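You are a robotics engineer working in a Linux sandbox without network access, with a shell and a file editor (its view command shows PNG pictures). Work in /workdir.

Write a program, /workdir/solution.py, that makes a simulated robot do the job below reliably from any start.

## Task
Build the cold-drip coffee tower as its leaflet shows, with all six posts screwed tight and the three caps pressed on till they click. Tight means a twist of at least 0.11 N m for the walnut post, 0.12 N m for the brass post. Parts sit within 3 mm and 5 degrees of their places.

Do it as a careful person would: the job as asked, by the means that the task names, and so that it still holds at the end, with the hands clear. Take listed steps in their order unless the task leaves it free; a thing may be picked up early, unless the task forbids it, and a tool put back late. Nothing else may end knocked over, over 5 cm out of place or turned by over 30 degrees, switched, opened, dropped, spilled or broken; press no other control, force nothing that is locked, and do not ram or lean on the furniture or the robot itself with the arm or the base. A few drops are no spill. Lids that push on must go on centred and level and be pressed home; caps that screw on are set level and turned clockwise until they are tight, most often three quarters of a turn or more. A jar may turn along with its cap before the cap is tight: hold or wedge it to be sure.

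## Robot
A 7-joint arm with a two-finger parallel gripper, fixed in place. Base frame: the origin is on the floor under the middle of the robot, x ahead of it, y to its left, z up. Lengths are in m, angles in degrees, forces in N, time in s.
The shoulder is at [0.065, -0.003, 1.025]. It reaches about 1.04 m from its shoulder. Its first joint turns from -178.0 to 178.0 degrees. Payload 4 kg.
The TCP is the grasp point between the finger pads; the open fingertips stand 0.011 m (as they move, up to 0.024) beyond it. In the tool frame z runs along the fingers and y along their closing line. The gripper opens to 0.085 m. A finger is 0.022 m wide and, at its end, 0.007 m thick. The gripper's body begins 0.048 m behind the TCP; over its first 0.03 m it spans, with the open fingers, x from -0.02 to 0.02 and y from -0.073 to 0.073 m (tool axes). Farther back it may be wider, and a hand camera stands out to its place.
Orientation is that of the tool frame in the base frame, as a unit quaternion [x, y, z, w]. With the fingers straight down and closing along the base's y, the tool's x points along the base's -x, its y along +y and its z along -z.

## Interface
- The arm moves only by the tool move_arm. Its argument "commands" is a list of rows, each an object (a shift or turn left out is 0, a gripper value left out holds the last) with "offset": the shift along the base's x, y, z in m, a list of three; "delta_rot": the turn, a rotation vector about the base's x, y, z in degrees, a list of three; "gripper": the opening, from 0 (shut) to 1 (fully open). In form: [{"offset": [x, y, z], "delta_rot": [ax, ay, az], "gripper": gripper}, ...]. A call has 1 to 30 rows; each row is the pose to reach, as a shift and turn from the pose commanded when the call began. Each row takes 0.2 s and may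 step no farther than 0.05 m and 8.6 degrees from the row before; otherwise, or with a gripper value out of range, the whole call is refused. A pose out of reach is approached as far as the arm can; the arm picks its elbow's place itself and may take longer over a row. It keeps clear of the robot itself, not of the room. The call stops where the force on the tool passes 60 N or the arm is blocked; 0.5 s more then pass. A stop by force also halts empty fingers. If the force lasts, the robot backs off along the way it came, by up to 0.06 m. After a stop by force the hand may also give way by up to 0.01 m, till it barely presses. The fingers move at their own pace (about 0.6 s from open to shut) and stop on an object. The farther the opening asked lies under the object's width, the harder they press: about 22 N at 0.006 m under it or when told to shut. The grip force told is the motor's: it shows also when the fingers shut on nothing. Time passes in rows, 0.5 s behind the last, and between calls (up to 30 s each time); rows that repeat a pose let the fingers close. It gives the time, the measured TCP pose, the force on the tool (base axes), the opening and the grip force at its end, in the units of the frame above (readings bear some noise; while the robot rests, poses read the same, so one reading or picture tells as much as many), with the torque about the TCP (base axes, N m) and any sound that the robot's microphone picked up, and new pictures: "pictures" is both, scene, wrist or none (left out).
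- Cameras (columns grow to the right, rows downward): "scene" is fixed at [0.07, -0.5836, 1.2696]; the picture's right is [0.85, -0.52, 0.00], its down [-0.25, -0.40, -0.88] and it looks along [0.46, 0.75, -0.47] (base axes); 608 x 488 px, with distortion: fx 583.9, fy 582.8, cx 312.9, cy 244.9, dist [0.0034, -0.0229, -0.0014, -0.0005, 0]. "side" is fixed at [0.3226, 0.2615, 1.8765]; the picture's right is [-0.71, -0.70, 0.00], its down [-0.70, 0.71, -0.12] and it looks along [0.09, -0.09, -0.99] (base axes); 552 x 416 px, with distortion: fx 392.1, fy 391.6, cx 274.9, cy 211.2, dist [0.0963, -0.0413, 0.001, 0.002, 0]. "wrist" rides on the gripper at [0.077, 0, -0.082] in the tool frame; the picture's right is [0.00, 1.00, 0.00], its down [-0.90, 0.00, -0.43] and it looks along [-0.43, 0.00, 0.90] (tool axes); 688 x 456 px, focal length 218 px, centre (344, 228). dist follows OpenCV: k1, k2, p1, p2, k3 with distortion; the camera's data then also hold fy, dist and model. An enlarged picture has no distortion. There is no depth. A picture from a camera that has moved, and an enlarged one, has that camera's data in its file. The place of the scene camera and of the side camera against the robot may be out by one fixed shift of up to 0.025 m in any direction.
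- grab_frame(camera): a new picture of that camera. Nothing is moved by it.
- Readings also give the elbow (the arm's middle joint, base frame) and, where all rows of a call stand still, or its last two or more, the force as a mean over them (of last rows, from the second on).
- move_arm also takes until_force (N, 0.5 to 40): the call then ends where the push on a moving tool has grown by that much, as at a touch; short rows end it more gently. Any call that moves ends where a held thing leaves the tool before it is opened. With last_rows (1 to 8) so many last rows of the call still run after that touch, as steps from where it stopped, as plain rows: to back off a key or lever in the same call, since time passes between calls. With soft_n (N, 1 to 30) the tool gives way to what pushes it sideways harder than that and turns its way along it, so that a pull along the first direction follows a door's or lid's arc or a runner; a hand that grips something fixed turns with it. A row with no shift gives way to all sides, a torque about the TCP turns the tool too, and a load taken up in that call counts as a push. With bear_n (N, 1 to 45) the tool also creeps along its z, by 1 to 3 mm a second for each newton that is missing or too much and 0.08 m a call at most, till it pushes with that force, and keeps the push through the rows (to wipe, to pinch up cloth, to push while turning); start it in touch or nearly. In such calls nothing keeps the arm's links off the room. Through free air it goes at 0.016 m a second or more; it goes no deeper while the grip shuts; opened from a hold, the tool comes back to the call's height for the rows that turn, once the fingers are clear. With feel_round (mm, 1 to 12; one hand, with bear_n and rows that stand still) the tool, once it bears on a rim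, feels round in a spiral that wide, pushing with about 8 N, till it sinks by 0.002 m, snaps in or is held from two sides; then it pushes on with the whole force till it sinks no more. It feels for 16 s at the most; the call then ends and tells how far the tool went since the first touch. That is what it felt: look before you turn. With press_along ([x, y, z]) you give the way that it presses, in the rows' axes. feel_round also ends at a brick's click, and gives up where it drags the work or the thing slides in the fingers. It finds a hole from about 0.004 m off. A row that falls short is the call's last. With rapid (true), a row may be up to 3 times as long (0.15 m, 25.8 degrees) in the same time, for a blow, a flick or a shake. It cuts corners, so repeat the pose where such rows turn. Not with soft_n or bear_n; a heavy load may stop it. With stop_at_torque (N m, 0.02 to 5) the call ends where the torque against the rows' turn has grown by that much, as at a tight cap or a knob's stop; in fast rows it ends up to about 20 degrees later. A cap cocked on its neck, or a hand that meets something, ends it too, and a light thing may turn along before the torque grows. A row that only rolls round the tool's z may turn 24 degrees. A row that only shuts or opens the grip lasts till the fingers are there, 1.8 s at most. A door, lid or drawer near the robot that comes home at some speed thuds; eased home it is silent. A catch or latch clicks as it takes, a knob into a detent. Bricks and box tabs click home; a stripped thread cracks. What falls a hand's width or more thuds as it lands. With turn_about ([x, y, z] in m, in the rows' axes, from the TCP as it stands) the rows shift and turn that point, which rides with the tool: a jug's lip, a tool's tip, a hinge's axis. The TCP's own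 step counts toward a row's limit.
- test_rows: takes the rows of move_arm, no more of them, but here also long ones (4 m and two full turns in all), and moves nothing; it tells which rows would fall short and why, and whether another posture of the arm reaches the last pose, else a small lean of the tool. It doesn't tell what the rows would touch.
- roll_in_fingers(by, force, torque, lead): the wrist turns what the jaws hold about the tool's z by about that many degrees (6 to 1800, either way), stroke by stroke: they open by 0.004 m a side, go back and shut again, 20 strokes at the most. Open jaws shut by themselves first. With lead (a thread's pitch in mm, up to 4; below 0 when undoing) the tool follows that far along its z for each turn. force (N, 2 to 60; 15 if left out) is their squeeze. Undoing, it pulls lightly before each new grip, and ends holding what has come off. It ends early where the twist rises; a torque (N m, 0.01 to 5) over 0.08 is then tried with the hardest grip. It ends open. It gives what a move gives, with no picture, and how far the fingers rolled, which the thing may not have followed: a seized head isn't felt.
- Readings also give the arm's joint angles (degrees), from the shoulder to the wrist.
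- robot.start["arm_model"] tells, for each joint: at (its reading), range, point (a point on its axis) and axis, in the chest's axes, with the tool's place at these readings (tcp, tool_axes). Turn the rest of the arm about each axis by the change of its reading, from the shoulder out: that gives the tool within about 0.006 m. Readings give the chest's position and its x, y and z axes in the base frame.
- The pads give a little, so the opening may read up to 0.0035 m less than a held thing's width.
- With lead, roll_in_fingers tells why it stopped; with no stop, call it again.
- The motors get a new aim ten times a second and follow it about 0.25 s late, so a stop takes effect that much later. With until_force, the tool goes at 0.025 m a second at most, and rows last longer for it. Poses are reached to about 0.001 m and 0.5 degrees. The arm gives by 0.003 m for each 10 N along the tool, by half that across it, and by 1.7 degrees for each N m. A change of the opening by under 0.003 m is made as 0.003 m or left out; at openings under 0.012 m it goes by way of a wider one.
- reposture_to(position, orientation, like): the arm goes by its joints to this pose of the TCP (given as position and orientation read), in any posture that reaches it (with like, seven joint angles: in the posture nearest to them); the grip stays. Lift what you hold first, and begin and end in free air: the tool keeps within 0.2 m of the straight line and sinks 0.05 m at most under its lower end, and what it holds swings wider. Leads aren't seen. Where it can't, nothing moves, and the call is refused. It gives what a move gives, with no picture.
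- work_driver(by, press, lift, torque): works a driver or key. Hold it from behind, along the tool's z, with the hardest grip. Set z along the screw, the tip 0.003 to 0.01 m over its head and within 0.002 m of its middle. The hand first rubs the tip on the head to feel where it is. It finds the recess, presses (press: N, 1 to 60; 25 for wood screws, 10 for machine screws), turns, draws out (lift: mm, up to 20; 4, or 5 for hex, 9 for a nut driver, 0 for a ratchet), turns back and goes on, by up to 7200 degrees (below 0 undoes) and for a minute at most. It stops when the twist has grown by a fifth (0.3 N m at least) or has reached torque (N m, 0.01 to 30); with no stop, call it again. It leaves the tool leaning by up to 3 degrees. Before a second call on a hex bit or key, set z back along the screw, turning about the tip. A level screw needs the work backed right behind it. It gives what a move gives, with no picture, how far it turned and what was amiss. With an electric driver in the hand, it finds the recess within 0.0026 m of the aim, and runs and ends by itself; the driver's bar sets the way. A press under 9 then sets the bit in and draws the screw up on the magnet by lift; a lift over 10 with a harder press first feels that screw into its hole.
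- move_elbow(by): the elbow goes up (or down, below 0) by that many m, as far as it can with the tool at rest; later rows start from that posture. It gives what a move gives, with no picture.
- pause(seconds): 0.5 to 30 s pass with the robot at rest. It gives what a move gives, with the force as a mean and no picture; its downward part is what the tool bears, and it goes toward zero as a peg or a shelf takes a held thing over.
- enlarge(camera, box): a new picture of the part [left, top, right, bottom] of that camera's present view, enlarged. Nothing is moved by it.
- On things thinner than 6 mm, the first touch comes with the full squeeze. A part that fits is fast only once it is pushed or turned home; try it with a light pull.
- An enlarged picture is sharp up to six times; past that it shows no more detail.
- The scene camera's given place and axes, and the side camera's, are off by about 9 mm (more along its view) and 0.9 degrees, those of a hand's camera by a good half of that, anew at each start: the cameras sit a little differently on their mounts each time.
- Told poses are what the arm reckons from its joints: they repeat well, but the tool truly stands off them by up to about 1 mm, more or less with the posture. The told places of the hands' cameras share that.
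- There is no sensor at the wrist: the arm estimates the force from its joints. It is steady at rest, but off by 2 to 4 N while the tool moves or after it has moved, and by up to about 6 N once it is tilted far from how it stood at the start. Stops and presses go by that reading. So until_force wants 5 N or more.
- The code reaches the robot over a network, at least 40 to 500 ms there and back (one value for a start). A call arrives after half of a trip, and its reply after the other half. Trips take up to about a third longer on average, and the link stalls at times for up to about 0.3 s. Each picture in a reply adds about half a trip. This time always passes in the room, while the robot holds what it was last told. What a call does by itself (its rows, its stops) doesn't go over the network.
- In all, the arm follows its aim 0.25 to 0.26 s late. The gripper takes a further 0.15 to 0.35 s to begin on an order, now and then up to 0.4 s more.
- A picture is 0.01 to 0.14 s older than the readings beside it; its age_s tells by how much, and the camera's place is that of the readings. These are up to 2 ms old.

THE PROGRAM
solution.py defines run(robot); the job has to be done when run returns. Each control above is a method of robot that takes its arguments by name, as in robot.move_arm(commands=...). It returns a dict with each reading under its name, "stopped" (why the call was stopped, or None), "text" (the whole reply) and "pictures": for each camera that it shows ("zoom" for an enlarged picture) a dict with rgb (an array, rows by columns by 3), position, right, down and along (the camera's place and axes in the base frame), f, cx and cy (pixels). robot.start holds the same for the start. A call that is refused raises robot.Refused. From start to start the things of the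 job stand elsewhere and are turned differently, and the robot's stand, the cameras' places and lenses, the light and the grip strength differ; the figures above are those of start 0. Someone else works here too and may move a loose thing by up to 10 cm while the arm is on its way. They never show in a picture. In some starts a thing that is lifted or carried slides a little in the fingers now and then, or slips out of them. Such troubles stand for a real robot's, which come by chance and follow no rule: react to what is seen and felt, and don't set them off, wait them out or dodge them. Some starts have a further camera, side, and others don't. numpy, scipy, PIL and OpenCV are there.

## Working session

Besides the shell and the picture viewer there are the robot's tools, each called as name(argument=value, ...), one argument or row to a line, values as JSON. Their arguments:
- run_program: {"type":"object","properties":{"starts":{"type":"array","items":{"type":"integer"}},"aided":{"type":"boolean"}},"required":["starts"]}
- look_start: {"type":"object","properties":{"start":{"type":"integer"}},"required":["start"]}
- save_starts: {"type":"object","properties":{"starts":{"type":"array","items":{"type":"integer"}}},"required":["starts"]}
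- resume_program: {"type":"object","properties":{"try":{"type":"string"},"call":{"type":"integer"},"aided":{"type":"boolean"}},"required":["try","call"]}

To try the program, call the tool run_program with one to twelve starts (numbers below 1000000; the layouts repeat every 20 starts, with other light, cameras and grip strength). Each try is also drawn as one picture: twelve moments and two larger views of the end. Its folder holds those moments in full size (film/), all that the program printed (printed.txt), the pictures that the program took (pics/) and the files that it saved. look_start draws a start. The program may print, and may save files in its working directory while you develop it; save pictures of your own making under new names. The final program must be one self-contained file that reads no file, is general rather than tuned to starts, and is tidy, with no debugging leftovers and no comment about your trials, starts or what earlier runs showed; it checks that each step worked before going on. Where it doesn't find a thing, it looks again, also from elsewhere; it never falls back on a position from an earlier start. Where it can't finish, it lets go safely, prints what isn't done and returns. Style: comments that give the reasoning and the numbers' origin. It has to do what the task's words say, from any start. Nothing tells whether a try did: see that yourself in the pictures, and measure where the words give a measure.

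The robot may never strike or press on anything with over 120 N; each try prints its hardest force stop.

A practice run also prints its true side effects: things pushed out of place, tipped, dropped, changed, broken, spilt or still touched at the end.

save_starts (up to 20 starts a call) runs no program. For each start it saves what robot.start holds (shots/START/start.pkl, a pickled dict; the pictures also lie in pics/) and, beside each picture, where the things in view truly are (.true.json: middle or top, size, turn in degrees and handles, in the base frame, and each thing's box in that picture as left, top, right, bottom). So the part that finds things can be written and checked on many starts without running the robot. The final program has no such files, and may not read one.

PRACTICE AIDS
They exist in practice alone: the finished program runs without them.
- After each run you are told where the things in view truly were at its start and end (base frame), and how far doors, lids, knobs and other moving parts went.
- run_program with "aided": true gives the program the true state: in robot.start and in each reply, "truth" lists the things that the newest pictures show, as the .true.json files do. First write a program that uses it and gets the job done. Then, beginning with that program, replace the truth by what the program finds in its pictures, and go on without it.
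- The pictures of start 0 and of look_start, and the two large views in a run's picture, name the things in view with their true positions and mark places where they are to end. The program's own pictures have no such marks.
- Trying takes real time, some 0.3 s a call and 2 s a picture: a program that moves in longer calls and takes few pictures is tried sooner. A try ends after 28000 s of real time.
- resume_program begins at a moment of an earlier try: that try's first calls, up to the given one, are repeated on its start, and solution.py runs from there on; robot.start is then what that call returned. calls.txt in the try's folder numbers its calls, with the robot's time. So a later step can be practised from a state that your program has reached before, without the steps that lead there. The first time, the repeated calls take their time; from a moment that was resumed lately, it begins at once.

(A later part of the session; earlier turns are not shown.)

View /workdir/pics/b.png

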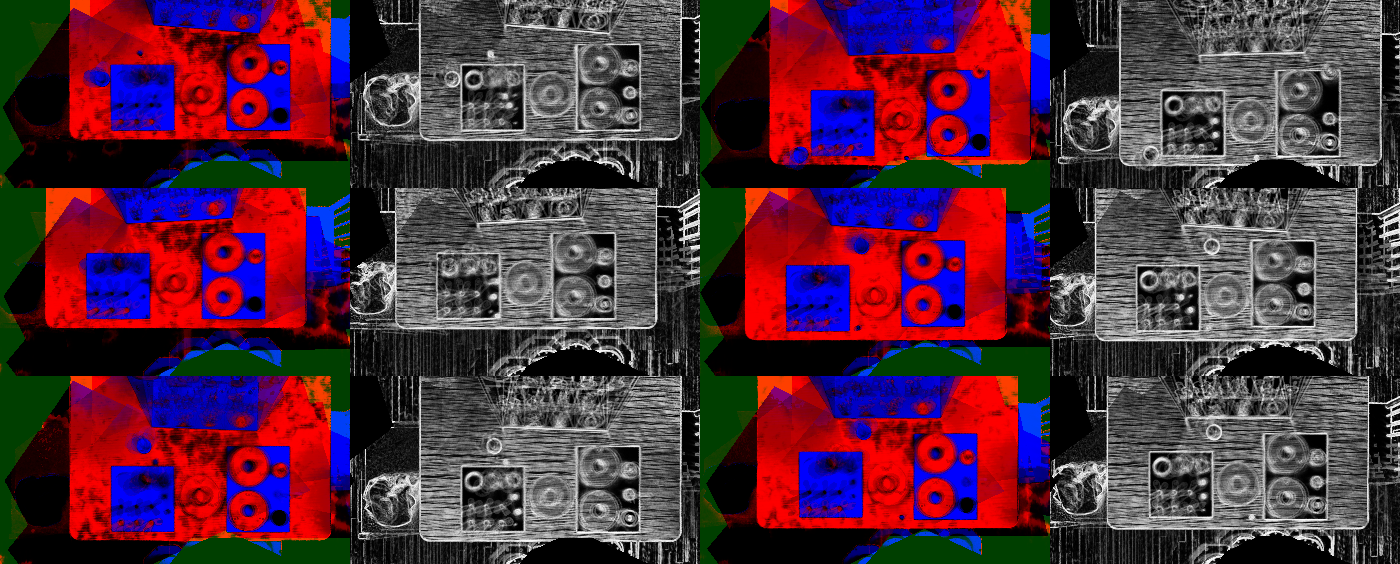

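```bash
cd /workdir; wc -l src/*; ls; ls dev; cat src/a_head.py src/b_shapes.py
```

```text
   67 src/a_head.py
  222 src/b_shapes.py
  393 src/c_see.py
  280 src/d_arm.py
  331 src/e_plan.py
  459 src/f_job.py
 1752 total
__pycache__
dev
pics
runs
shots
solution.py
src
start0
__pycache__
cal1.py
cal2.py
cams.pkl
corr0.npy
ed.py
kin.py
ld.py
lg.py
lib0.py
lib1.py
lib2.py
mech007.py
mk.sh
mock.py
mock0.py
mont.py
prof1.py
sh.py
t1.py
t10.py
t11.py
t2.py
t3.py
t4.py
t5.py
t6.py
t7.py
t8.py
t9.py
vis0.py
vw.py
z_debug.py
z_drop.py
"""Build the cold-drip coffee tower that the leaflet shows.

Every part is a solid of revolution, so one tool serves for all seeing: a part's outline is
laid on the edges in the wrist camera's pictures.  That finds the parts, calibrates the camera,
tells how a part sits in the fingers and checks each finished step.  Lengths are in m and angles
in degrees, but for the tables of shapes, which are in mm.
"""
import functools
import itertools

import cv2
import numpy as np
from scipy.spatial import KDTree
from scipy.spatial.transform import Rotation

MM = 1e-3
UP = np.array([0.0, 0.0, 1.0])
FLAT = np.array([1.0, 1.0, 0.0])


class Trouble(Exception):
    """A step did not work; its caller looks again and tries anew, or gives up."""


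# ---------------------------------------------------------------------------- geometry

def norm(v):
    return np.linalg.norm(v, axis=-1)


def unit(v):
    v = np.asarray(v, float)
    return v / np.maximum(norm(v), 1e-12)[..., None]


def wrap(angle, period=360):
    return (angle + period / 2) % period - period / 2


def turn(vector):
    """The matrix of a rotation vector."""
    return Rotation.from_rotvec(vector, degrees=True).as_matrix()


def turn_of(matrix):
    """The rotation vector of a matrix."""
    return Rotation.from_matrix(matrix).as_rotvec(degrees=True)


def level(heading):
    """The level unit vector(s) of a heading."""
    a = np.radians(heading)
    return np.stack([np.cos(a), np.sin(a), 0 * a], -1)


def heading_of(v):
    return np.degrees(np.arctan2(v[1], v[0]))


def angle_between(a, b):
    return np.degrees(np.arctan2(norm(np.cross(a, b)), a @ b))


def swing(a, b):
    """The rotation vector that takes direction a to b by the shortest way."""
    return unit(np.cross(a, b)) * angle_between(a, b)


# ---------------------------------------------------------------------------- the parts

class Shape:
    """A solid of revolution.  Its profile runs from the foot outwards, up and back to the axis
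    in rows of radius, height and the paint of the face that begins there."""

    def __init__(self, name, profile, fallen=(), trio=None):
        self.name, self.trio, self.tilts = name, trio, (0, *fallen)
        self.profile = np.array([row[:2] for row in profile], float) * MM
        self.paints = [row[2] for row in profile[:-1]]
        self.steps = np.diff(self.profile, axis=0)
        self.radius, self.height = self.profile.max(0)
        self.size = np.hypot(2 * self.radius, self.height)
        # A rim shows where the profile bends sharply or the paint changes.
        way = unit(self.steps)
        self.rims = [i for i in range(len(way)) if self.profile[i, 0] > 0
                     and (i == 0 or way[i] @ way[i - 1] < 0.8 or self.paints[i] != self.paints[i - 1])]

    def depth(self, tilt):
        """How far the lowest point lies under the middle at this tilt."""
        r, z = self.profile.T
        a = np.radians(tilt)
        return (r * np.sin(a) - (z - self.height / 2) * np.cos(a)).max()

    def hides(self, points, eye):
        """Which points the solid hides from the eye; both are in the solid's own frame."""
        ray = unit(eye - points)[:, None]
        p = points[:, None]
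        (r0, z0), (dr, dz) = self.profile[:-1].T, self.steps.T
        # Each face is a cone, dz * r = dz * r0 + dr * (z - z0): a quadratic along the ray.
        offset, slope = dz * r0 + dr * (p[..., 2] - z0), dr * ray[..., 2]
        a = dz ** 2 * (ray[..., :2] ** 2).sum(-1) - slope ** 2 + 1e-18
        b = dz ** 2 * (p * ray)[..., :2].sum(-1) - offset * slope
        c = dz ** 2 * (p[..., :2] ** 2).sum(-1) - offset ** 2
        square = np.where(dz == 0, 0, b * b - a * c)
        hidden = np.zeros(len(points), bool)
        for sign in (-1, 1):
            t = (sign * np.sqrt(np.abs(square)) - b) / a
            hit = p + t[..., None] * ray
            along = ((norm(hit[..., :2]) - r0) * dr + (hit[..., 2] - z0) * dz) / (dr ** 2 + dz ** 2)
            hidden |= ((square >= 0) & (t > 0.5 * MM) & (along > 0) & (along < 1)
                       & ((offset + slope * t) * dz >= 0)).any(1)
        return hidden

    def outline(self, eye, spacing):
        """Points and tangents of the rims and silhouettes for an eye in the solid's frame."""
        points, tangents = [], []
        for r, z in self.profile[self.rims]:
            count = max(10, int(2 * np.pi * r / spacing))
            around = np.arange(count) * 360 / count
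            points.append(r * level(around) + z * UP)
            tangents.append(level(around + 90))
        bearing, last = heading_of(eye), None
        for i, ((r, z), (dr, dz)) in enumerate(zip(self.profile, self.steps)):
            if dz < 0:
                continue
            # The face looks at the eye up to this angle either side of the eye's bearing.
            cosine = (r * dz + dr * (eye[2] - z)) / (dz * norm(eye[:2]) + 1e-12)
            edge = np.degrees(np.arccos(np.clip(cosine, -1, 1)))
            for side in (-1, 1):
                if 0 < edge < 180:
                    count = max(1, int(np.hypot(dr, dz) / spacing))
                    share = (np.arange(count)[:, None] + 0.5) / count
                    out = level(bearing + side * edge)
                    points.append(r * out + z * UP + share * (dr * out + dz * UP))
                    tangents.append(np.tile(unit(dr * out + dz * UP), (count, 1)))
                if last is not None and i not in self.rims:     # a dome: on along the soft rim
                    count = int(np.radians(abs(edge - last)) * r / spacing)
                    around = bearing + side * np.linspace(last, edge, count + 2)[1:-1]
                    points.append(r * level(around) + z * UP)
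                    tangents.append(level(around + 90))
            last = edge
        return np.concatenate(points), np.concatenate(tangents)

    @functools.cache
    def skin(self, spacing):
        """Points spread over the faces, with their outward normals and paints."""
        points, normals, paints = [], [], []
        for (r, z), (dr, dz), paint in zip(self.profile, self.steps, self.paints):
            rings = max(1, round(np.hypot(dr, dz) / spacing))
            for share in (np.arange(rings) + 0.5) / rings:
                count = max(5, round(2 * np.pi * (r + share * dr) / spacing))
                out = level((np.arange(count) + share * rings / 2) * 360 / count)
                points.append((r + share * dr) * out + (z + share * dz) * UP)
                normals.append(unit(dz * out - dr * UP))
                paints += [paint] * count
        return np.concatenate(points), np.concatenate(normals), np.array(paints)


# The parts' sizes, measured in calibrated close-up pictures.  "fallen" are the tilts at which a
# profile lies firmly on a flat top; "trio" stands three times on the circle of the posts.
POST_CIRCLE = 61 * MM
STUD = Shape("stud", [(3.5, 22, "brass"), (3.5, 34, "brass"), (0, 34)])
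HOLE = Shape("hole", [(4.8, 10, None), (0, 10)])
BASE = Shape("base", [(0, 0, "wood"), (84.8, 0, "wood"), (84.8, 19.5, "wood"), (83.6, 22, "wood"),
                      (33.7, 22, "brass"), (33.7, 26, "brass"), (29.7, 26, "brass"),
                      (29.7, 22, "wood"), (0, 22)], trio=STUD)
SHELF = Shape("shelf", [(26.05, 0, "wood"), (76.8, 0, "wood"), (76.8, 10, "wood"),
                        (26.05, 10, "wood"), (26.05, 0)], trio=HOLE)
BEAKER = Shape("beaker", [(0, 0, "glass"), (29, 0, "glass"), (29, 30, "blue"), (29, 43.5, "glass"),
                          (29, 70, "glass"), (25.9, 70, "glass"), (25.9, 5, "glass"), (0, 5)],
               fallen=(90, 180))
LID = Shape("beaker lid", [(10.8, 0, "blue"), (25, 0, "blue"), (25, 7, "blue"), (29, 7, "blue"),
                           (29, 17, "blue"), (10.8, 17, None), (10.8, 0)], fallen=(90, 180))
CUP = Shape("filter cup", [(0, 0, "steel"), (24.9, 0, "steel"), (24.9, 25, "steel"),
                           (31, 25, "steel"), (31, 29, "steel"), (24.9, 29, "steel"),
                           (24.9, 70, "steel"), (22, 70, "steel"), (22, 5, "steel"), (0, 5)],
            fallen=(76, 98, 180))
SCREEN = Shape("drip screen", [(0, 0, "white"), (21.1, 0, "white"), (21.1, 4, "white"),
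                               (5.9, 4, "white"), (5.9, 82.5, "white"), (0, 82.5)], fallen=(101,))
JAR = Shape("jar", [(0, 0, "brass"), (14, 0, "brass"), (14, 16, "amber"), (25, 29, "amber"),
                    (25, 40, "brass"), (31, 40, "brass"), (31, 43.5, "brass"), (27.9, 43.5, "amber"),
                    (27.9, 95, "amber"), (25.1, 95, "amber"), (25.1, 43.5, "amber"), (0, 43.5)],
            fallen=(67, 93, 180))
JAR_LID = Shape("jar lid", [(0, 0, "wood"), (24.5, 0, "wood"), (24.5, 7, "wood"), (28.9, 7, "wood"),
                            (28.9, 15, "wood"), (26.9, 17.5, "wood"), (8, 17.5, "brass"),
                            (8, 30.5, "brass"), (0, 31.5)], fallen=(90, 146))
WALNUT_POST = Shape("walnut post", [(0, 0, "wood"), (11.7, 0, "wood"), (11.7, 108, "wood"),
                                    (3.5, 108, "brass"), (3.5, 130.5, "brass"), (0, 130.5)], fallen=(90,))
BRASS_POST = Shape("brass post", [(0, 0, "brass"), (8.65, 0, "brass"), (8.65, 105, "brass"),
                                  (3.4, 105, "brass"), (3.4, 123, "brass"), (0, 123)], fallen=(90,))
CAP = Shape("cap", [(0, 12, "black"), (4.2, 12, "black"), (4.2, 0, "black"), (9.35, 0, "black"),
                    (9.35, 12, "black"), (8.6, 15.5, "black"), (6.6, 18.3, "black"),
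                    (3.6, 20, "black"), (0, 20)], fallen=(90, 180))


class Thing:
    """A shape at a pose: the middle of its foot, and its axes (z runs from foot to top)."""

    def __init__(self, shape, foot, axes=np.eye(3)):
        self.shape, self.foot, self.axes = shape, np.array(foot, float), np.array(axes)

    @classmethod
    def resting(cls, shape, spot, tilt=0, heading=0):
        """The shape on a flat top, its middle over the spot and its top end towards the heading."""
        axes = turn(UP * heading) @ turn([0, tilt, 0])
        return cls(shape, spot + UP * shape.depth(tilt) - axes[:, 2] * shape.height / 2, axes)

    @property
    def axis(self):
        return self.axes[:, 2]

    @property
    def middle(self):
        return self.foot + self.axis * self.shape.height / 2

    @property
    def tilt(self):
        return angle_between(self.axis, UP)

    @property
    def bottom(self):
        return self.middle[2] - self.shape.depth(self.tilt)

    def shifted(self, shift=0.0):
        return Thing(self.shape, self.foot + shift, self.axes)

    def rolled(self, angle):
        return Thing(self.shape, self.foot, self.axes @ turn(UP * angle))

    def skin(self):
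        """Points on the surface, closer together than a finger is thick."""
        return np.concatenate([piece.world(piece.shape.skin(4 * MM)[0]) for piece in self.pieces()])

    def local(self, points):
        return (points - self.foot) @ self.axes

    def world(self, points):
        return self.foot + points @ self.axes.T

    def move(self, shift, rotation, about=None):
        """Turn the thing about a point (its middle, if none is given) and shift it."""
        about = self.middle if about is None else about
        self.foot = about + turn(rotation) @ (self.foot - about) + shift
        self.axes = turn(rotation) @ self.axes

    def pieces(self):
        """The thing itself and its three studs or holes."""
        places = self.world(POST_CIRCLE * level(np.arange(3) * 120)) if self.shape.trio else []
        return [self] + [Thing(self.shape.trio, place, self.axes) for place in places]

    def distance(self, points):
        """How far points are from the thing, taken as solid (negative inside)."""
        q = self.local(points)
        r, z = norm(q[..., :2])[..., None], q[..., 2:]
        (r0, z0), (dr, dz) = self.shape.profile[:-1].T, self.shape.steps.T
        out, along = r - np.maximum(r0, r0 + dr), np.abs(z - z0 - dz / 2) - dz / 2
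        each = np.hypot(np.maximum(out, 0), np.maximum(along, 0)) + np.minimum(np.maximum(out, along), 0)
        return each[..., dz > 0].min(-1)

    def hides(self, points, eye):
        hidden = np.zeros(len(points), bool)
        near = norm(np.cross(self.middle - eye, unit(points - eye))) < self.shape.size / 2
        if near.any():
            hidden[near] = self.shape.hides(self.local(points[near]), self.local(eye))
        return hidden


class Tower:
    """The base and all that is built on it, which moves as one."""

    shape = BASE

    def __init__(self):
        self.parts = []

    @property
    def middle(self):
        return self.parts[0].middle

    def pieces(self):
        return [piece for part in self.parts for piece in part.pieces()]

    def move(self, shift, rotation):
        about = self.middle
        for part in self.parts:
            part.move(shift, rotation, about)

    def hides(self, points, eye):
        return np.any([part.hides(points, eye) for part in self.parts], 0)
```

```bash
cd /workdir; cat src/c_see.py
```

```text
# ---------------------------------------------------------------------------- seeing

# Each paint's log(red / green), log(green / blue) and log(green) against the table's wood, as
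# middle and half-width of the range that it takes from shadow to highlight.
WOOD_COLOUR = np.array([120.0, 84.0, 64.0])
PAINTS = {"wood": ((0.31, 0.22, 0.0), (0.11, 0.14, 0.8)),
          "brass": ((0.24, 0.68, 0.2), (0.18, 0.3, 0.9)),
          "amber": ((0.3, 0.58, 0.55), (0.15, 0.28, 0.45)),
          "blue": ((-0.37, -0.43, 0.1), (0.22, 0.22, 0.8)),
          "glass": ((-0.04, -0.04, 0.85), (0.11, 0.09, 0.5)),
          "white": ((0.04, 0.01, 1.0), (0.1, 0.11, 0.45)),
          "steel": ((0.06, 0.01, -0.1), (0.11, 0.11, 0.75)),
          "black": ((0.04, -0.02, -0.6), (0.13, 0.12, 0.75)),
          "grey": ((0.02, 0.0, 0.5), (0.1, 0.12, 0.9))}


def edge_strength(slope, colour):
    """Wood grain changes by under 4 % a pixel and the parts' edges by more, in any light."""
    contrast = (slope / (norm(colour) + 30)) ** 3
    return contrast / (contrast + 0.04 ** 3)


class Camera:
    """What has been learnt of the wrist camera: its shift and turn on the mount, in its own
    axes, and the gains that bring its colours to a common scale."""

    def __init__(self):
        self.shift, self.twist, self.gain = np.zeros(3), np.eye(3), np.ones(3)


class View:
    """One picture with its camera's pose."""

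    def __init__(self, picture, camera, hand=None):
        self.camera, self.hand, self.rgb = camera, hand, picture["rgb"]
        # The told centre counts from the pixels' corner, numpy from their middle.
        self.focal, self.centre = picture["f"], np.array([picture["cx"], picture["cy"]]) - 0.5
        told = np.column_stack([picture[k] for k in ("right", "down", "along")])
        self.told_axes = Rotation.from_matrix(told).as_matrix()
        self.told_eye = np.array(picture["position"], float)
        self.smooth = cv2.GaussianBlur(self.rgb.astype(np.float32), (0, 0), 0.8)
        self.maps, self.before = {}, None       # `before` may be an earlier view from this place

    @property
    def eye(self):
        return self.told_eye + self.told_axes @ self.camera.shift

    @property
    def axes(self):
        return self.told_axes @ self.camera.twist

    def project(self, points):
        q = (points - self.eye) @ self.axes
        return self.centre + self.focal * q[..., :2] / np.maximum(q[..., 2:], 0.01)

    def rays(self, pixels):
        return unit(np.c_[(pixels - self.centre) / self.focal, np.ones(len(pixels))] @ self.axes.T)

    def inside(self, pixels, border=3):
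        height, width = self.rgb.shape[:2]
        u, v = pixels[..., 0], pixels[..., 1]
        return (u > border) & (u < width - 1 - border) & (v > border) & (v < height - 1 - border)

    def pixel_size(self, point):
        return max(0.01, (point - self.eye) @ self.axes[:, 2]) / self.focal

    def read(self, image, points, layer=...):
        """The image's values where the points show, and which of them are in the picture."""
        pixels = self.project(points)
        inside = self.inside(pixels)
        u, v = np.moveaxis((pixels + 0.5).astype(int) * inside[..., None], -1, 0)
        return image[v, u, layer], inside

    def paint_map(self, paint):
        """How like the paint each pixel is, from 0 to 1."""
        if paint not in self.maps:
            middle, half = PAINTS[paint]
            own = np.log(WOOD_COLOUR[1] + 8) + middle[2] + np.array([middle[0], 0, -middle[1]])
            logs = np.log(self.smooth * self.camera.gain + 8)
            # A burnt-out channel may be as bright as the paint would have it.
            brighter = np.maximum((logs - own).max(-1, keepdims=True), 0)
            red, green, blue = np.moveaxis(np.where(self.smooth > 245, own + brighter, logs), -1, 0)
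            colour = np.dstack([red - green, green - blue, green - np.log(WOOD_COLOUR[1] + 8)])
            self.maps[paint] = (1 / (1 + (((colour - middle) / half) ** 2).sum(-1) ** 3)).astype("f2")
        return self.maps[paint]

    def edge_map(self):
        """How strong an edge there is within a pixel or two, for eight directions of its normal."""
        if "edges" not in self.maps:
            dv, du = np.gradient(self.smooth, axis=(0, 1))
            steepest = np.hypot(norm(du), norm(dv)) + 1e-6
            layers = []
            for c, s, _ in level(np.arange(8) * 22.5).astype(np.float32):
                slope = norm(c * du + s * dv)
                layer = edge_strength(slope, self.smooth) * (slope / steepest) ** 8
                layers.append(cv2.GaussianBlur(cv2.dilate(layer, np.ones((2, 2))), (0, 0), 0.7))
            self.maps["edges"] = np.dstack(layers).astype("f2")
        return self.maps["edges"]

    def change_map(self):
        """How clearly each pixel differs from the earlier view, from 0 to 1; 0.5 if there is none."""
        if "change" not in self.maps:
            change = np.full(self.rgb.shape[:2], 0.5)
            if self.before:
                # The two eyes are under a mm apart, so any likely distance serves to align them.
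                pixels = np.moveaxis(np.indices(change.shape)[::-1], 0, -1)
                source = self.before.project(self.eye + 0.5 * self.rays(pixels.reshape(-1, 2)))
                earlier = cv2.remap(self.before.smooth, source.reshape(pixels.shape).astype(np.float32), None,
                                    cv2.INTER_LINEAR, borderMode=cv2.BORDER_REPLICATE)
                earlier *= np.median(self.smooth / (earlier + 1), (0, 1))
                difference = norm(cv2.GaussianBlur(self.smooth - earlier, (0, 0), 1))
                change = cv2.GaussianBlur(edge_strength(difference / 2, self.smooth), (0, 0), 1.5)
            self.maps["change"] = change.astype("f2")
        return self.maps["change"]

    def faces(self, thing, others, spacing):
        """Points on the thing's visible faces, sorted by paint."""
        points, normals, paints = thing.shape.skin(spacing)
        points, normals = thing.world(points), normals @ thing.axes.T
        seen = (normals * unit(self.eye - points)).sum(1) > 0.3
        seen[seen] = self.sees(points[seen], [thing] + [o for o in others if o is not thing])
        return {paint: points[seen & (paints == paint)] for paint in PAINTS if paint in paints[seen]}

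    def sees(self, points, blockers):
        seen = np.ones(len(points), bool)
        for blocker in blockers + ([self.hand] if self.hand else []):
            if seen.any():
                seen[seen] = ~blocker.hides(points[seen], self.eye)
        return seen

    def outline(self, thing, others, spacing):
        """The thing's visible edge points, and their normals in the picture."""
        points, tangents = [], []
        for piece in thing.pieces():
            p, t = piece.shape.outline(piece.local(self.eye), spacing)
            points.append(piece.world(p))
            tangents.append(t @ piece.axes.T)
        points, tangents = np.concatenate(points), np.concatenate(tangents)
        seen = self.sees(points, [thing] + [o for o in others if o is not thing])
        points, tangents = points[seen], tangents[seen]
        way = unit(self.project(points + 0.1 * MM * tangents) - self.project(points))
        return points, way[:, ::-1] * [1, -1]

    def edges(self, points, normals, reach):
        """Offsets (pixels) and strengths (0 to 1) of the edges met along each normal."""
        steps = np.arange(-np.ceil(reach) - 1, np.ceil(reach) + 1.1, 0.5)
        line = self.project(points)[:, None] + steps[:, None] * normals[:, None]
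        sideways = normals[:, None, ::-1] * [1, -1]
        colours = sum(cv2.remap(self.smooth, (line + k * sideways).astype(np.float32), None,
                                cv2.INTER_LINEAR, borderMode=cv2.BORDER_REPLICATE)
                      for k in (-1.5, 0, 1.5)) / 3
        slope = norm(colours[:, 2:] - colours[:, :-2])
        before, here, after = slope[:, :-2], slope[:, 1:-1], slope[:, 2:]
        offsets = steps[2:-2] + 0.25 * (before - after) / np.minimum(before - 2 * here + after, -1e-6)
        peaks = (here > before) & (here >= after) & self.inside(line[:, 2:-2])
        return np.where(peaks, offsets, 0), peaks * edge_strength(here, colours[:, 2:-2])


def freedom(shift, tilt=0.0, yaw=0.0, axes=np.eye(3)):
    """How far a fit may be expected to move a thing: shifts (mm) along the axes, turns about
    the first two and about the third.  The columns are twists of one standard deviation."""
    spread = np.r_[np.ones(3) * shift * MM, np.radians(np.r_[np.ones(2) * tilt, yaw])]
    return np.kron(np.eye(2), axes) * spread


def fit(views, free, others=(), start=3.0, calibrate=False):
    """Move things, given as {thing: freedom}, till their outlines lie on the pictures' edges.

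    Each outline point is drawn to the edges within a window that narrows from `start` (mm) to
    a pixel.  With `calibrate` the camera's mount is adjusted too.  Sizes count as 2 % unsure, or
    a tenth of a millimetre of blur would be read as a millimetre of distance."""
    others = list(free) + [o for o in others if o not in free]
    sizes = slice(6 * len(free), 7 * len(free))
    count = 7 * len(free) + 6
    mount = freedom(5, 0.6, 0.6) * calibrate                # as the robot's description tells
    total, window = np.zeros(count), start * MM
    for window in list(window / 1.6 ** np.arange(np.log(start / 0.3) / np.log(1.6))) + [0.3 * MM] * 2:
        terms = []
        for view in views:
            for i, (thing, give) in enumerate(free.items()):
                pixel = view.pixel_size(thing.middle)
                points, normals = view.outline(thing, others, max(3 * pixel, thing.shape.size / 60))
                if not len(points):
                    continue
                width = max(0.8, window / pixel)
                # How many pixels a point moves along its normal for each m that it moves in space.
                q = (points - view.eye) @ view.axes
                rate = np.c_[normals, -(normals * q[:, :2]).sum(1) / q[:, 2]] * view.focal / q[:, 2:]
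                world = rate @ view.axes.T
                rows = np.zeros((len(points), count))
                rows[:, 6 * i:6 * i + 6] = np.c_[world, np.cross(points - thing.middle, world)] @ give
                rows[:, sizes.start + i] = 0.02 * (world * (points - thing.middle)).sum(1) * (not calibrate)
                rows[:, -6:] = -np.c_[rate, np.cross(q, rate)] @ mount
                terms.append((rows, *view.edges(points, normals, 2.5 * width), width))
        step = np.zeros(count)
        for _ in range(6):
            matrix, vector = np.eye(count), -total
            for rows, offsets, strengths, width in terms:
                pull = strengths * np.exp(-0.5 * ((offsets - (rows @ step)[:, None]) / width) ** 2)
                aim = (pull * offsets).sum(1) / (pull.sum(1) + 1e-9)
                # Neighbours err alike, so a point counts as if it were two windows unsure.
                weight = pull.sum(1) / (pull.sum(1) + 0.3) / (2 * width) ** 2
                matrix = matrix + rows.T @ (rows * weight[:, None])
                vector = vector + rows.T @ (weight * aim)
            step = np.linalg.solve(matrix, vector)
        step[sizes] = 0
        total += step
        for i, (thing, give) in enumerate(free.items()):
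            twist = give @ step[6 * i:6 * i + 6]
            thing.move(twist[:3], np.degrees(twist[3:]))
        if calibrate:
            camera, twist = views[0].camera, mount @ step[-6:]
            camera.shift = camera.shift + camera.twist @ twist[:3]
            camera.twist = camera.twist @ turn(np.degrees(twist[3:]))


def edge_match(views, thing, others=()):
    """The share of the thing's visible outline that lies on edges."""
    matches = [np.zeros(0)]
    for view in views:
        pixel = view.pixel_size(thing.middle)
        points, normals = view.outline(thing, list(others), 3 * pixel)
        if len(points):
            width = max(0.8, 0.4 * MM / pixel)
            offsets, strengths = view.edges(points, normals, 2 * width)
            best = (strengths * np.exp(-0.5 * (offsets / width) ** 2)).max(1)
            matches.append(best[view.inside(view.project(points))])
    matches = np.concatenate(matches)
    return matches.sum() / (len(matches) + 5)


def blend(shares):
    """One figure for a thing's several paints; the paint that agrees least counts most."""
    return (np.mean(shares, 0) + np.min(shares, 0)) / 2


def paint_match(views, thing, others=()):
    """How well the thing's faces have their paints."""
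    likeness = {}
    for view in views:
        for paint, points in view.faces(thing, others, thing.shape.size / 25).items():
            values, inside = view.read(view.paint_map(paint), points)
            likeness.setdefault(paint, []).extend(values[inside].astype(float))
    return blend([np.mean(values) for values in likeness.values() if len(values) >= 5] or [0])


def match(views, thing, others=()):
    """How well a thing explains the pictures, from 0 to 1."""
    return edge_match(views, thing, others) * np.sqrt(paint_match(views, thing, others))


def novelty(views, thing, others=()):
    """The share of the thing's faces that looks different from the earlier views."""
    values = [values[inside] for view in views if view.before
              for points in view.faces(thing, others, thing.shape.size / 12).values()
              for values, inside in [view.read(view.change_map(), points)]]
    return sum(v.sum(dtype=float) for v in values) / (sum(map(len, values)) + 5)


def scan(views, model, spots):
    """A rough match of the model when it is shifted by each of many spots.

    Within a tile of 8 cm a thing looks much the same, so one template serves for a tile.  Only a
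    spot's three best views count, since something may stand in the way in the others."""
    scores = np.zeros((len(views), len(spots)))
    tile_of = np.unique(np.floor(spots / 0.08) @ [1, 1e2, 1e4], return_inverse=True)[1]
    for tile, (row, view) in itertools.product(range(tile_of.max() + 1), enumerate(views)):
        index = np.flatnonzero(tile_of == tile)
        centre = spots[index].mean(0)
        thing = model.shifted(centre)
        if not view.inside(view.project(thing.middle), -20):
            continue
        shifts, shares = spots[index, None] - centre, [np.zeros(len(index))]
        faces = view.faces(thing, [], model.shape.size / 8)
        for paint, points in faces.items():
            values, inside = view.read(view.paint_map(paint), points[::1 + len(points) // 8] + shifts)
            shares.append((values * inside).sum(1, float) / (inside.sum(1) + 0.1))
        paint = blend(shares[1:] or shares) * view.inside(view.project(thing.middle + shifts[:, 0]))
        likely = paint > 0.45
        if likely.any():
            points, normals = view.outline(thing, [], model.shape.size / 16)
            layers = np.round(np.degrees(np.arctan2(*normals.T[::-1])) / 22.5).astype(int) % 8
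            values, inside = view.read(view.edge_map(), points + shifts[likely], layers)
            edges = (values * inside).sum(1, float) / (inside.sum(1) + 5)
            points = np.concatenate(list(faces.values()))
            change = view.read(view.change_map(), points[::1 + len(points) // 12] + shifts[likely])[0]
            scores[row, index[likely]] = edges * np.sqrt(paint[likely]) * (0.5 + change.mean(1, float))
    return np.sort(scores, 0)[-3:].mean(0)


def overlaps(thing, others):
    """Whether the thing reaches so far into one of the others that both cannot be true.  It may
    well dip into the mouth of a hollow one."""
    core = thing.middle + 0.6 * (thing.world(thing.shape.skin(thing.shape.size / 6)[0]) - thing.middle)
    return any((other.distance(core) < 0).mean()
               > (0.5 if other.shape in (BEAKER, CUP, JAR, SHELF) and other.shape is not thing.shape else 0.15)
               for other in others if norm(other.middle - thing.middle) < (other.shape.size + thing.shape.size) / 2)


def resting_poses(shape, spot, tilts):
    """The shape over a spot at each tilt, in steps of heading that move its ends by 12 mm or less."""
    poses = []
    for tilt in tilts:
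        count = max(8, int(np.pi * shape.size * np.sin(np.radians(tilt)) / 0.012)) if tilt % 180 else 1
        poses += [Thing.resting(shape, spot, tilt, heading) for heading in np.arange(count) * 360 / count]
    return poses


def any_poses(shape):
    """The shape with its middle at the origin, turned every way.  A shelf's two sides are alike."""
    tilts = range(0, 75, 12) if shape.trio else range(0, 181, 18 if shape.size > 0.05 else 45)
    return [pose.shifted(-pose.middle) for pose in resting_poses(shape, np.zeros(3), tilts)]


def settle(views, thing, others):
    """Fit a roughly placed thing; the result is its match, lessened where one view alone shows it."""
    near = [view for view in views if view.inside(view.project(thing.middle))]
    if thing.shape.trio:
        fit(near, {thing: freedom(4)}, others, start=4)
        rest = [other for other in others if other is not thing]
        thing.axes = max((thing.rolled(yaw) for yaw in range(-60, 60, 3)),
                         key=lambda trial: edge_match(near, trial, rest)).axes
    fit(near, {thing: freedom(4, 6, 3, thing.axes)}, others, start=4)
    return match(near, thing, others) * (1 if len(near) >= min(2, len(views)) else 0.6)


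def distinct(pairs, count, others):
    """The best few pairs of match and thing that can all be true together with the other things."""
    found = []
    for score, thing in sorted(pairs, key=lambda pair: -pair[0]):
        if len(found) < count and not overlaps(thing, list(others) + [t for _, t in found]):
            found.append((score, thing))
    return found


def search(views, models, count, spots, others):
    """Up to `count` things that are one of the models shifted by one of the spots, best first, as
    pairs of match and thing.  Something new is likelier to be the part that is missed."""
    rough = []
    for model in models:
        scores = scan(views, model, spots)
        for _ in range(4 * count + 6):
            best = scores.argmax()
            rough.append((scores[best], model.shifted(spots[best])))
            scores[norm((spots - spots[best])[:, :2]) < model.shape.radius] = 0
    fine, starts = [], []
    for score, thing in sorted(rough, key=lambda pair: -pair[0]):
        if score < 0.08 or len(fine) > 2 * count + 2 * np.sqrt(len(models)):
            break
        # Three tries at one place are enough, or they would crowd out the other places.
        if sum(norm(start - thing.middle) < thing.shape.size / 3 for start in starts) < 3 + len(models) // 25:
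            if not overlaps(thing, others):
                starts.append(thing.middle)
                fine.append((settle(views, thing, others) * (1 + novelty(views, thing, others) / 3), thing))
    return distinct(fine, count, others)


def find_board(views, table):
    """Points that cover the leaflet's board, which the hand has to keep off.

    Its print is the only rich pattern over the table, so the features that two views share
    at some height lie on one plane, the board's."""
    sift, points = cv2.SIFT_create(), [np.zeros((0, 3))]
    features = [sift.detectAndCompute(cv2.cvtColor(view.rgb, cv2.COLOR_RGB2GRAY), None) for view in views]
    for (one, (keys1, looks1)), (two, (keys2, looks2)) in itertools.combinations(zip(views, features), 2):
        pairs = [best for best, second in cv2.BFMatcher().knnMatch(looks1, looks2, 2)
                 if best.distance < 0.7 * second.distance] if min(len(keys1), len(keys2)) > 1 else []
        if pairs:
            a = one.rays(np.array([keys1[m.queryIdx].pt for m in pairs]))
            b = two.rays(np.array([keys2[m.trainIdx].pt for m in pairs]))
            across, apart = np.cross(a, b), two.eye - one.eye
            crossing = one.eye + a * ((np.cross(apart, b) * across).sum(1) / norm(across) ** 2)[:, None]
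            points.append(crossing[(np.abs(unit(across) @ apart) < 2 * MM) & (norm(across) > 0.1)])
    points = np.concatenate(points)
    points = points[(points[:, 2] > table + 0.035) & (points[:, 2] < table + 0.35) & (norm(points[:, :2]) < 1.2)]
    on_board, dice = np.zeros(len(points), bool), np.random.default_rng(0)
    for _ in range(500 if len(points) > 20 else 0):
        a, b, c = dice.choice(points, 3, replace=False)
        normal = unit(np.cross(b - a, c - a))
        if 0.01 < abs(normal[2]) < 0.8:
            on_board = max(on_board, np.abs((points - a) @ normal) < 4 * MM, key=np.sum)
    if on_board.sum() < 20:
        return np.zeros((0, 3))
    centre = points[on_board].mean(0)
    normal = np.linalg.svd(points[on_board] - centre, full_matrices=False)[2][2]
    along = unit(np.cross(normal, UP))
    rise = np.cross(along, normal) / np.cross(along, normal)[2]
    # The print leaves a margin of up to 6 cm, and the board stands 0.27 m high.
    left, right = np.percentile((points[on_board] - centre) @ along, [2, 98]) + [-0.06, 0.06]
    return np.array([centre + s * along + (z - centre[2]) * rise for s in np.arange(left, right, 0.008)
                     for z in np.arange(table, table + 0.27, 0.008)])
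```

```bash
cd /workdir; cat src/d_arm.py
```

```text
# ---------------------------------------------------------------------------- the arm

# From the robot's arm model: the shoulder, the lengths from shoulder to elbow, wrist and TCP, and
# the reach to the wrist with the elbow still bent by 20 degrees.
SHOULDER = np.array([0.06, 0.0, 1.025])
UPPER_ARM, FOREARM, HAND = 0.4208, 0.3143, 0.3095
REACH = 0.724
FULL_OPENING = 0.085


class Dropped(Trouble):
    """The held thing has left the fingers."""


def fingertip(opening):
    """How far the fingertips stand beyond the TCP: they swing on links of 57 mm."""
    return 0.011 + 0.057 * (np.sqrt(1 - ((opening / 2 - 0.0051) / 0.057) ** 2) - 0.755)


def forearm_axes(wrist):
    """The forearm's axes with the elbow up; z points to the wrist and y is level."""
    way = wrist - SHOULDER
    span = np.clip(norm(way), 0.2, UPPER_ARM + FOREARM)
    droop = np.arccos(np.clip((span ** 2 + FOREARM ** 2 - UPPER_ARM ** 2) / (2 * span * FOREARM), -1, 1))
    from_upright = np.degrees(np.arctan2(norm(way[:2]), way[2]) + droop)
    return turn(UP * heading_of(way)) @ turn([0, from_upright, 0])


class Pose:
    """A pose of the tool."""

    def __init__(self, tcp, axes):
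        self.tcp, self.axes = np.array(tcp, float), np.array(axes)

    @classmethod
    def pointing(cls, tcp, heading, lean=0):
        """Fingers down with the camera towards the heading; they lean that way by `lean`."""
        return cls(tcp, turn(UP * heading) @ turn([0, -lean, 0]) @ np.diag([1, -1, -1]))

    @classmethod
    def of_posture(cls, posture):
        bend = Rotation.from_euler("ZYZ", posture[3:] + [0, 0, 180], degrees=True).as_matrix()
        axes = forearm_axes(posture[:3]) @ bend
        return cls(posture[:3] + HAND * axes[:, 2], axes)

    @property
    def way(self):
        return self.axes[:, 2]

    @property
    def wrist(self):
        return self.tcp - HAND * self.way

    def posture(self):
        """The wrist's place and its three joint angles, each 0 in the middle of its range."""
        m = forearm_axes(self.wrist).T @ self.axes
        angles = np.arctan2([m[1, 2], norm(m[:2, 2]), -m[2, 1]], [m[0, 2], m[2, 2], m[2, 0]])
        return np.r_[self.wrist, np.degrees(angles)]

    def reachable(self):
        """The wrist's joints end at 178, 120 and 175 degrees.  The arm is singular with the wrist
        straight or over the shoulder."""
        if norm(self.wrist - SHOULDER) > REACH or norm((self.wrist - SHOULDER) * FLAT) < 0.27:
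            return False
        swivel, bend, roll = self.posture()[3:]
        return abs(swivel) < 110 and 20 < bend < 113 and abs(roll) < 155

    def within_reach(self):
        """The pose, leaning outwards as little as it takes to be reached."""
        pose, side = self, np.cross(unit((self.tcp - SHOULDER) * FLAT), UP)
        for lean in range(1, 60):
            if norm(pose.wrist - SHOULDER) <= REACH and pose.posture()[4] < 113:
                break
            pose = Pose(self.tcp, turn(side * lean) @ self.axes)
        return pose

    def shifted(self, shift):
        return Pose(self.tcp + shift, self.axes)

    def turned(self, rotation, about):
        return Pose(about + turn(rotation) @ (self.tcp - about), turn(rotation) @ self.axes)

    def local(self, points):
        return (points - self.tcp) @ self.axes

    def holding(self, thing):
        """The thing in the tool's frame."""
        return Thing(thing.shape, self.local(thing.foot), self.axes.T @ thing.axes)

    def carrying(self, held):
        """A thing, given in the tool's frame, in the room."""
        return Thing(held.shape, self.tcp + self.axes @ held.foot, self.axes @ held.axes)

    @classmethod
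    def putting(cls, held, goal):
        """The pose that brings a thing, given in the tool's frame, to the goal."""
        axes = goal.axes @ held.axes.T
        return cls(goal.foot - axes @ held.foot, axes)


@functools.cache
def hand_boxes(opening):
    """Middles and half sizes of boxes that hold the hand, the fingers' four first.  They were
    measured in pictures of the hand, in mm along the tool's axes."""
    h, t = opening / 2 / MM, fingertip(opening) / MM
    finger = [(-11, 11, h, h + 6.5, t - 38, t), (-8, 8, h, h + 13.5, t - 42, t - 6),
              (-20, 20, h, h + 31, t - 62, t - 38), (-17, 17, h + 10, h / 2 + 52, -68, t - 58)]
    boxes = [box for x0, x1, y0, y1, z0, z1 in finger
             for box in ((x0, x1, y0, y1, z0, z1), (x0, x1, -y1, -y0, z0, z1))]
    boxes += [(-20, 20, -30, 30, -62, -50), (-20, 20, -69, 69, -102, -62),      # palm, knuckles
              (-56, 38, -22, 22, -150, -83), (-30, 30, -38, 38, -150, -100),    # body
              (38, 80, -45, 45, -185, -130), (58, 100, -24, 24, -130, -78)]     # cameras
    boxes = np.reshape(boxes, (-1, 3, 2)) * MM
    return boxes.mean(2), np.diff(boxes)[..., 0] / 2


class Hand:
    """The hand at a pose, as something that hides things and must not touch them."""

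    def __init__(self, pose, opening):
        self.pose = pose
        self.middles, self.halves = hand_boxes(round(opening, 3))

    def hides(self, points, eye):
        start = self.pose.local(points)[:, None]
        ray = self.pose.local(eye) - start + 1e-9
        middles, halves = self.middles[:10], self.halves[:10]       # the rest is behind the camera
        ends = (middles - start) / ray + np.abs(halves / ray) * np.reshape([-1, 1], (2, 1, 1, 1))
        return (np.maximum(ends[0].max(-1), 0) < np.minimum(ends[1].min(-1), 1)).any(1)

    def gaps(self, points, floor):
        """How far the fingers are from the points, and the rest of the arm from them and the floor."""
        q = self.pose.local(points)
        q = q[(np.abs(q - [0.02, 0, -0.07]) < [0.11, 0.1, 0.14]).all(1)]
        boxes = norm(np.maximum(np.abs(q[:, None] - self.middles) - self.halves, 0)).min(0, initial=0.03)
        lowest = self.pose.tcp[2] + self.middles @ self.pose.axes[2] - self.halves @ np.abs(self.pose.axes[2])
        gaps = list(np.minimum(boxes, lowest - floor)[4:])
        wrist = self.pose.wrist
        for end in (self.pose.tcp - 0.15 * self.pose.way, wrist - FOREARM * forearm_axes(wrist)[:, 2]):
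            q = points[points[:, 2] > min(end[2], wrist[2]) - 0.08] - wrist
            q = q - np.clip(q @ (end - wrist) / norm(end - wrist) ** 2, 0, 1)[:, None] * (end - wrist)
            gaps.append(min(norm(q).min(initial=1), min(end[2], wrist[2]) - floor) - 0.048)
        return boxes[:4].min(), min(gaps)


def straight(start, end, step=0.04):
    """Poses along a straight line, within a row's limits of 50 mm and 8.6 degrees."""
    rotation = turn_of(end.axes @ start.axes.T)
    count = int(max(norm(end.tcp - start.tcp) / step, norm(rotation) / 8.3)) + 1
    return [Pose(start.tcp + (end.tcp - start.tcp) * share, turn(rotation * share) @ start.axes)
            for share in np.arange(1, count + 1) / count]


def sweep(first, last):
    """Poses between two postures.  All are within reach and range if the two ends are."""
    for count in itertools.count(int(np.abs(last - first)[3:].max() / 10) + 1):
        poses = [Pose.of_posture(posture) for posture in np.linspace(first, last, count + 1)]
        if all(norm(b.tcp - a.tcp) < 0.033 and norm(turn_of(b.axes @ a.axes.T)) < 8.2
               for a, b in zip(poses, poses[1:])):
            return poses[1:]


def column(pose, height):
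    """Poses from one pose straight up to a height, leaning outwards where the reach ends."""
    rise = max(0, height - pose.tcp[2])
    return [pose.shifted(UP * up).within_reach() for up in np.linspace(0, rise, int(np.ceil(rise / 0.03)) + 1)]


class Arm:
    """The robot's controls, with the pose that was last commanded, from which all rows count."""

    def __init__(self, robot):
        self.robot, self.state = robot, robot.start
        self.aim, self.readings, self.snaps = self.pose, 1, 0
        self.wide = robot.start["pictures"]["wrist"]
        self.lens = self.pose.local(self.wide["position"])
        self.lens_axes = np.array([self.wide[k] for k in ("right", "down", "along")]) @ self.pose.axes

    @property
    def pose(self):
        return Pose(self.state["position"], Rotation.from_quat(self.state["orientation"]).as_matrix())

    @property
    def opening(self):
        return self.state["width"]

    def call(self, control, **arguments):
        """Use a control; the result tells why it stopped, if it did."""
        try:
            self.state = getattr(self.robot, control)(**arguments)
        except self.robot.Refused as refusal:
            raise Trouble(f"{control} was refused: {refusal}") from None
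        stopped = self.state["stopped"]
        self.snaps += "snap" in str(self.state.get("heard"))
        if stopped or control != "move_arm" or "bear_n" in arguments:
            self.aim, self.readings = self.pose, 0
        if stopped and "left the tool" in stopped:
            raise Dropped("the part slipped out of the fingers")
        return stopped

    def follow(self, poses, opening=None, **options):
        """Go through the poses; the result tells why the arm stopped short, if it did."""
        for first in range(0, len(poses), 30):
            batch = poses[first:first + 30]
            rows = [{"offset": (pose.tcp - self.aim.tcp).tolist(),
                     "delta_rot": turn_of(pose.axes @ self.aim.axes.T).tolist()} for pose in batch]
            if opening is not None:
                rows[0]["gripper"] = float(np.clip(opening / FULL_OPENING, 0, 1))
            self.aim = batch[-1]
            stopped = self.call("move_arm", commands=rows, **options)
            if stopped:
                return stopped
            if not options and norm(self.pose.tcp - self.aim.tcp) > 8 * MM:
                self.aim, self.readings = self.pose, 0
                raise Trouble("the arm fell short of its aim")
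        return None

    def glide(self, poses, opening=None):
        """Go through poses in free air.  The arm comes to rest up to 0.5 mm off its command, by
        chance, so the mean of the misses since the last stop tells the command itself."""
        rows = [row for start, end in zip([self.aim] + poses, poses) for row in straight(start, end)]
        stopped = self.follow(rows, opening)
        if stopped:
            raise Trouble(f"the arm was stopped on its way: {stopped}")
        miss, twist = self.pose.tcp - self.aim.tcp, turn_of(self.pose.axes @ self.aim.axes.T)
        self.readings = 1 if norm(miss) > 3 * MM else min(self.readings + 1, 6)
        self.aim = Pose(self.aim.tcp + miss / self.readings, turn(twist / self.readings) @ self.aim.axes)

    def grip(self, opening):
        self.follow([self.aim], opening)

    def touch(self, poses, force):
        """Go through the poses, but only till something pushes back; tells whether it did."""
        if self.follow(straight(self.aim, poses[0]) + poses[1:], until_force=force):
            return True
        # The arm gives by up to 1 mm for each newton, so it may be held back without a stop.
        held_back = norm(self.pose.tcp - self.aim.tcp) > 3 * MM
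        if held_back:
            self.follow([self.pose])
        return held_back

    def posture(self, pose):
        """The posture of a pose near the present one; the last joint's reading settles the roll."""
        posture = pose.posture()
        roll = -self.state["joint angles"][6]
        posture[5] = roll + wrap(posture[5] - roll)
        return posture

    def reposture(self, pose):
        """Go to a pose by the joints, with the elbow up."""
        wrist, (swivel, bend, roll) = pose.wrist, pose.posture()[3:]
        elbow = wrist - FOREARM * forearm_axes(wrist)[:, 2]
        joints = [heading_of(wrist - SHOULDER), angle_between(UP, elbow - SHOULDER), 0,
                  angle_between(elbow - SHOULDER, wrist - elbow), -swivel, bend, -roll]
        if self.call("reposture_to", position=pose.tcp.tolist(), like=[float(j) for j in joints],
                     orientation=Rotation.from_matrix(pose.axes).as_quat().tolist()):
            raise Trouble("the arm was stopped while it changed its posture")

    def raise_elbow(self):
        """Turning the tool swings the elbow out sideways; the plans count on it being up."""
        for _ in range(4):
            side = np.cross(unit((self.pose.wrist - SHOULDER) * FLAT), UP)
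            if abs((self.state["elbow"] - SHOULDER) @ side) > 0.06:
                self.call("move_elbow", by=0.2)

    def picture(self, box, camera):
        reply = self.robot.enlarge(camera="wrist", box=[int(edge) for edge in box])
        return View(reply["pictures"]["zoom"], camera, Hand(self.pose, self.opening))

    def close_up(self, points, camera):
        """A picture enlarged as far as it still holds the points, six times at most."""
        q = (self.pose.local(points) - self.lens) @ self.lens_axes.T
        size = np.array(self.wide["rgb"].shape[1::-1])
        pixels = [self.wide["cx"], self.wide["cy"]] + self.wide["f"] * q[:, :2] / np.maximum(q[:, 2:], 0.02)
        low, high = np.clip([pixels.min(0), pixels.max(0)], 0, size)
        half = size / 2 * np.clip(((high - low + 24) / size).max(), 1 / 6, 1)
        centre = np.clip((low + high) / 2, half, size - half)
        return self.picture(np.r_[centre - half, centre + half], camera)
```

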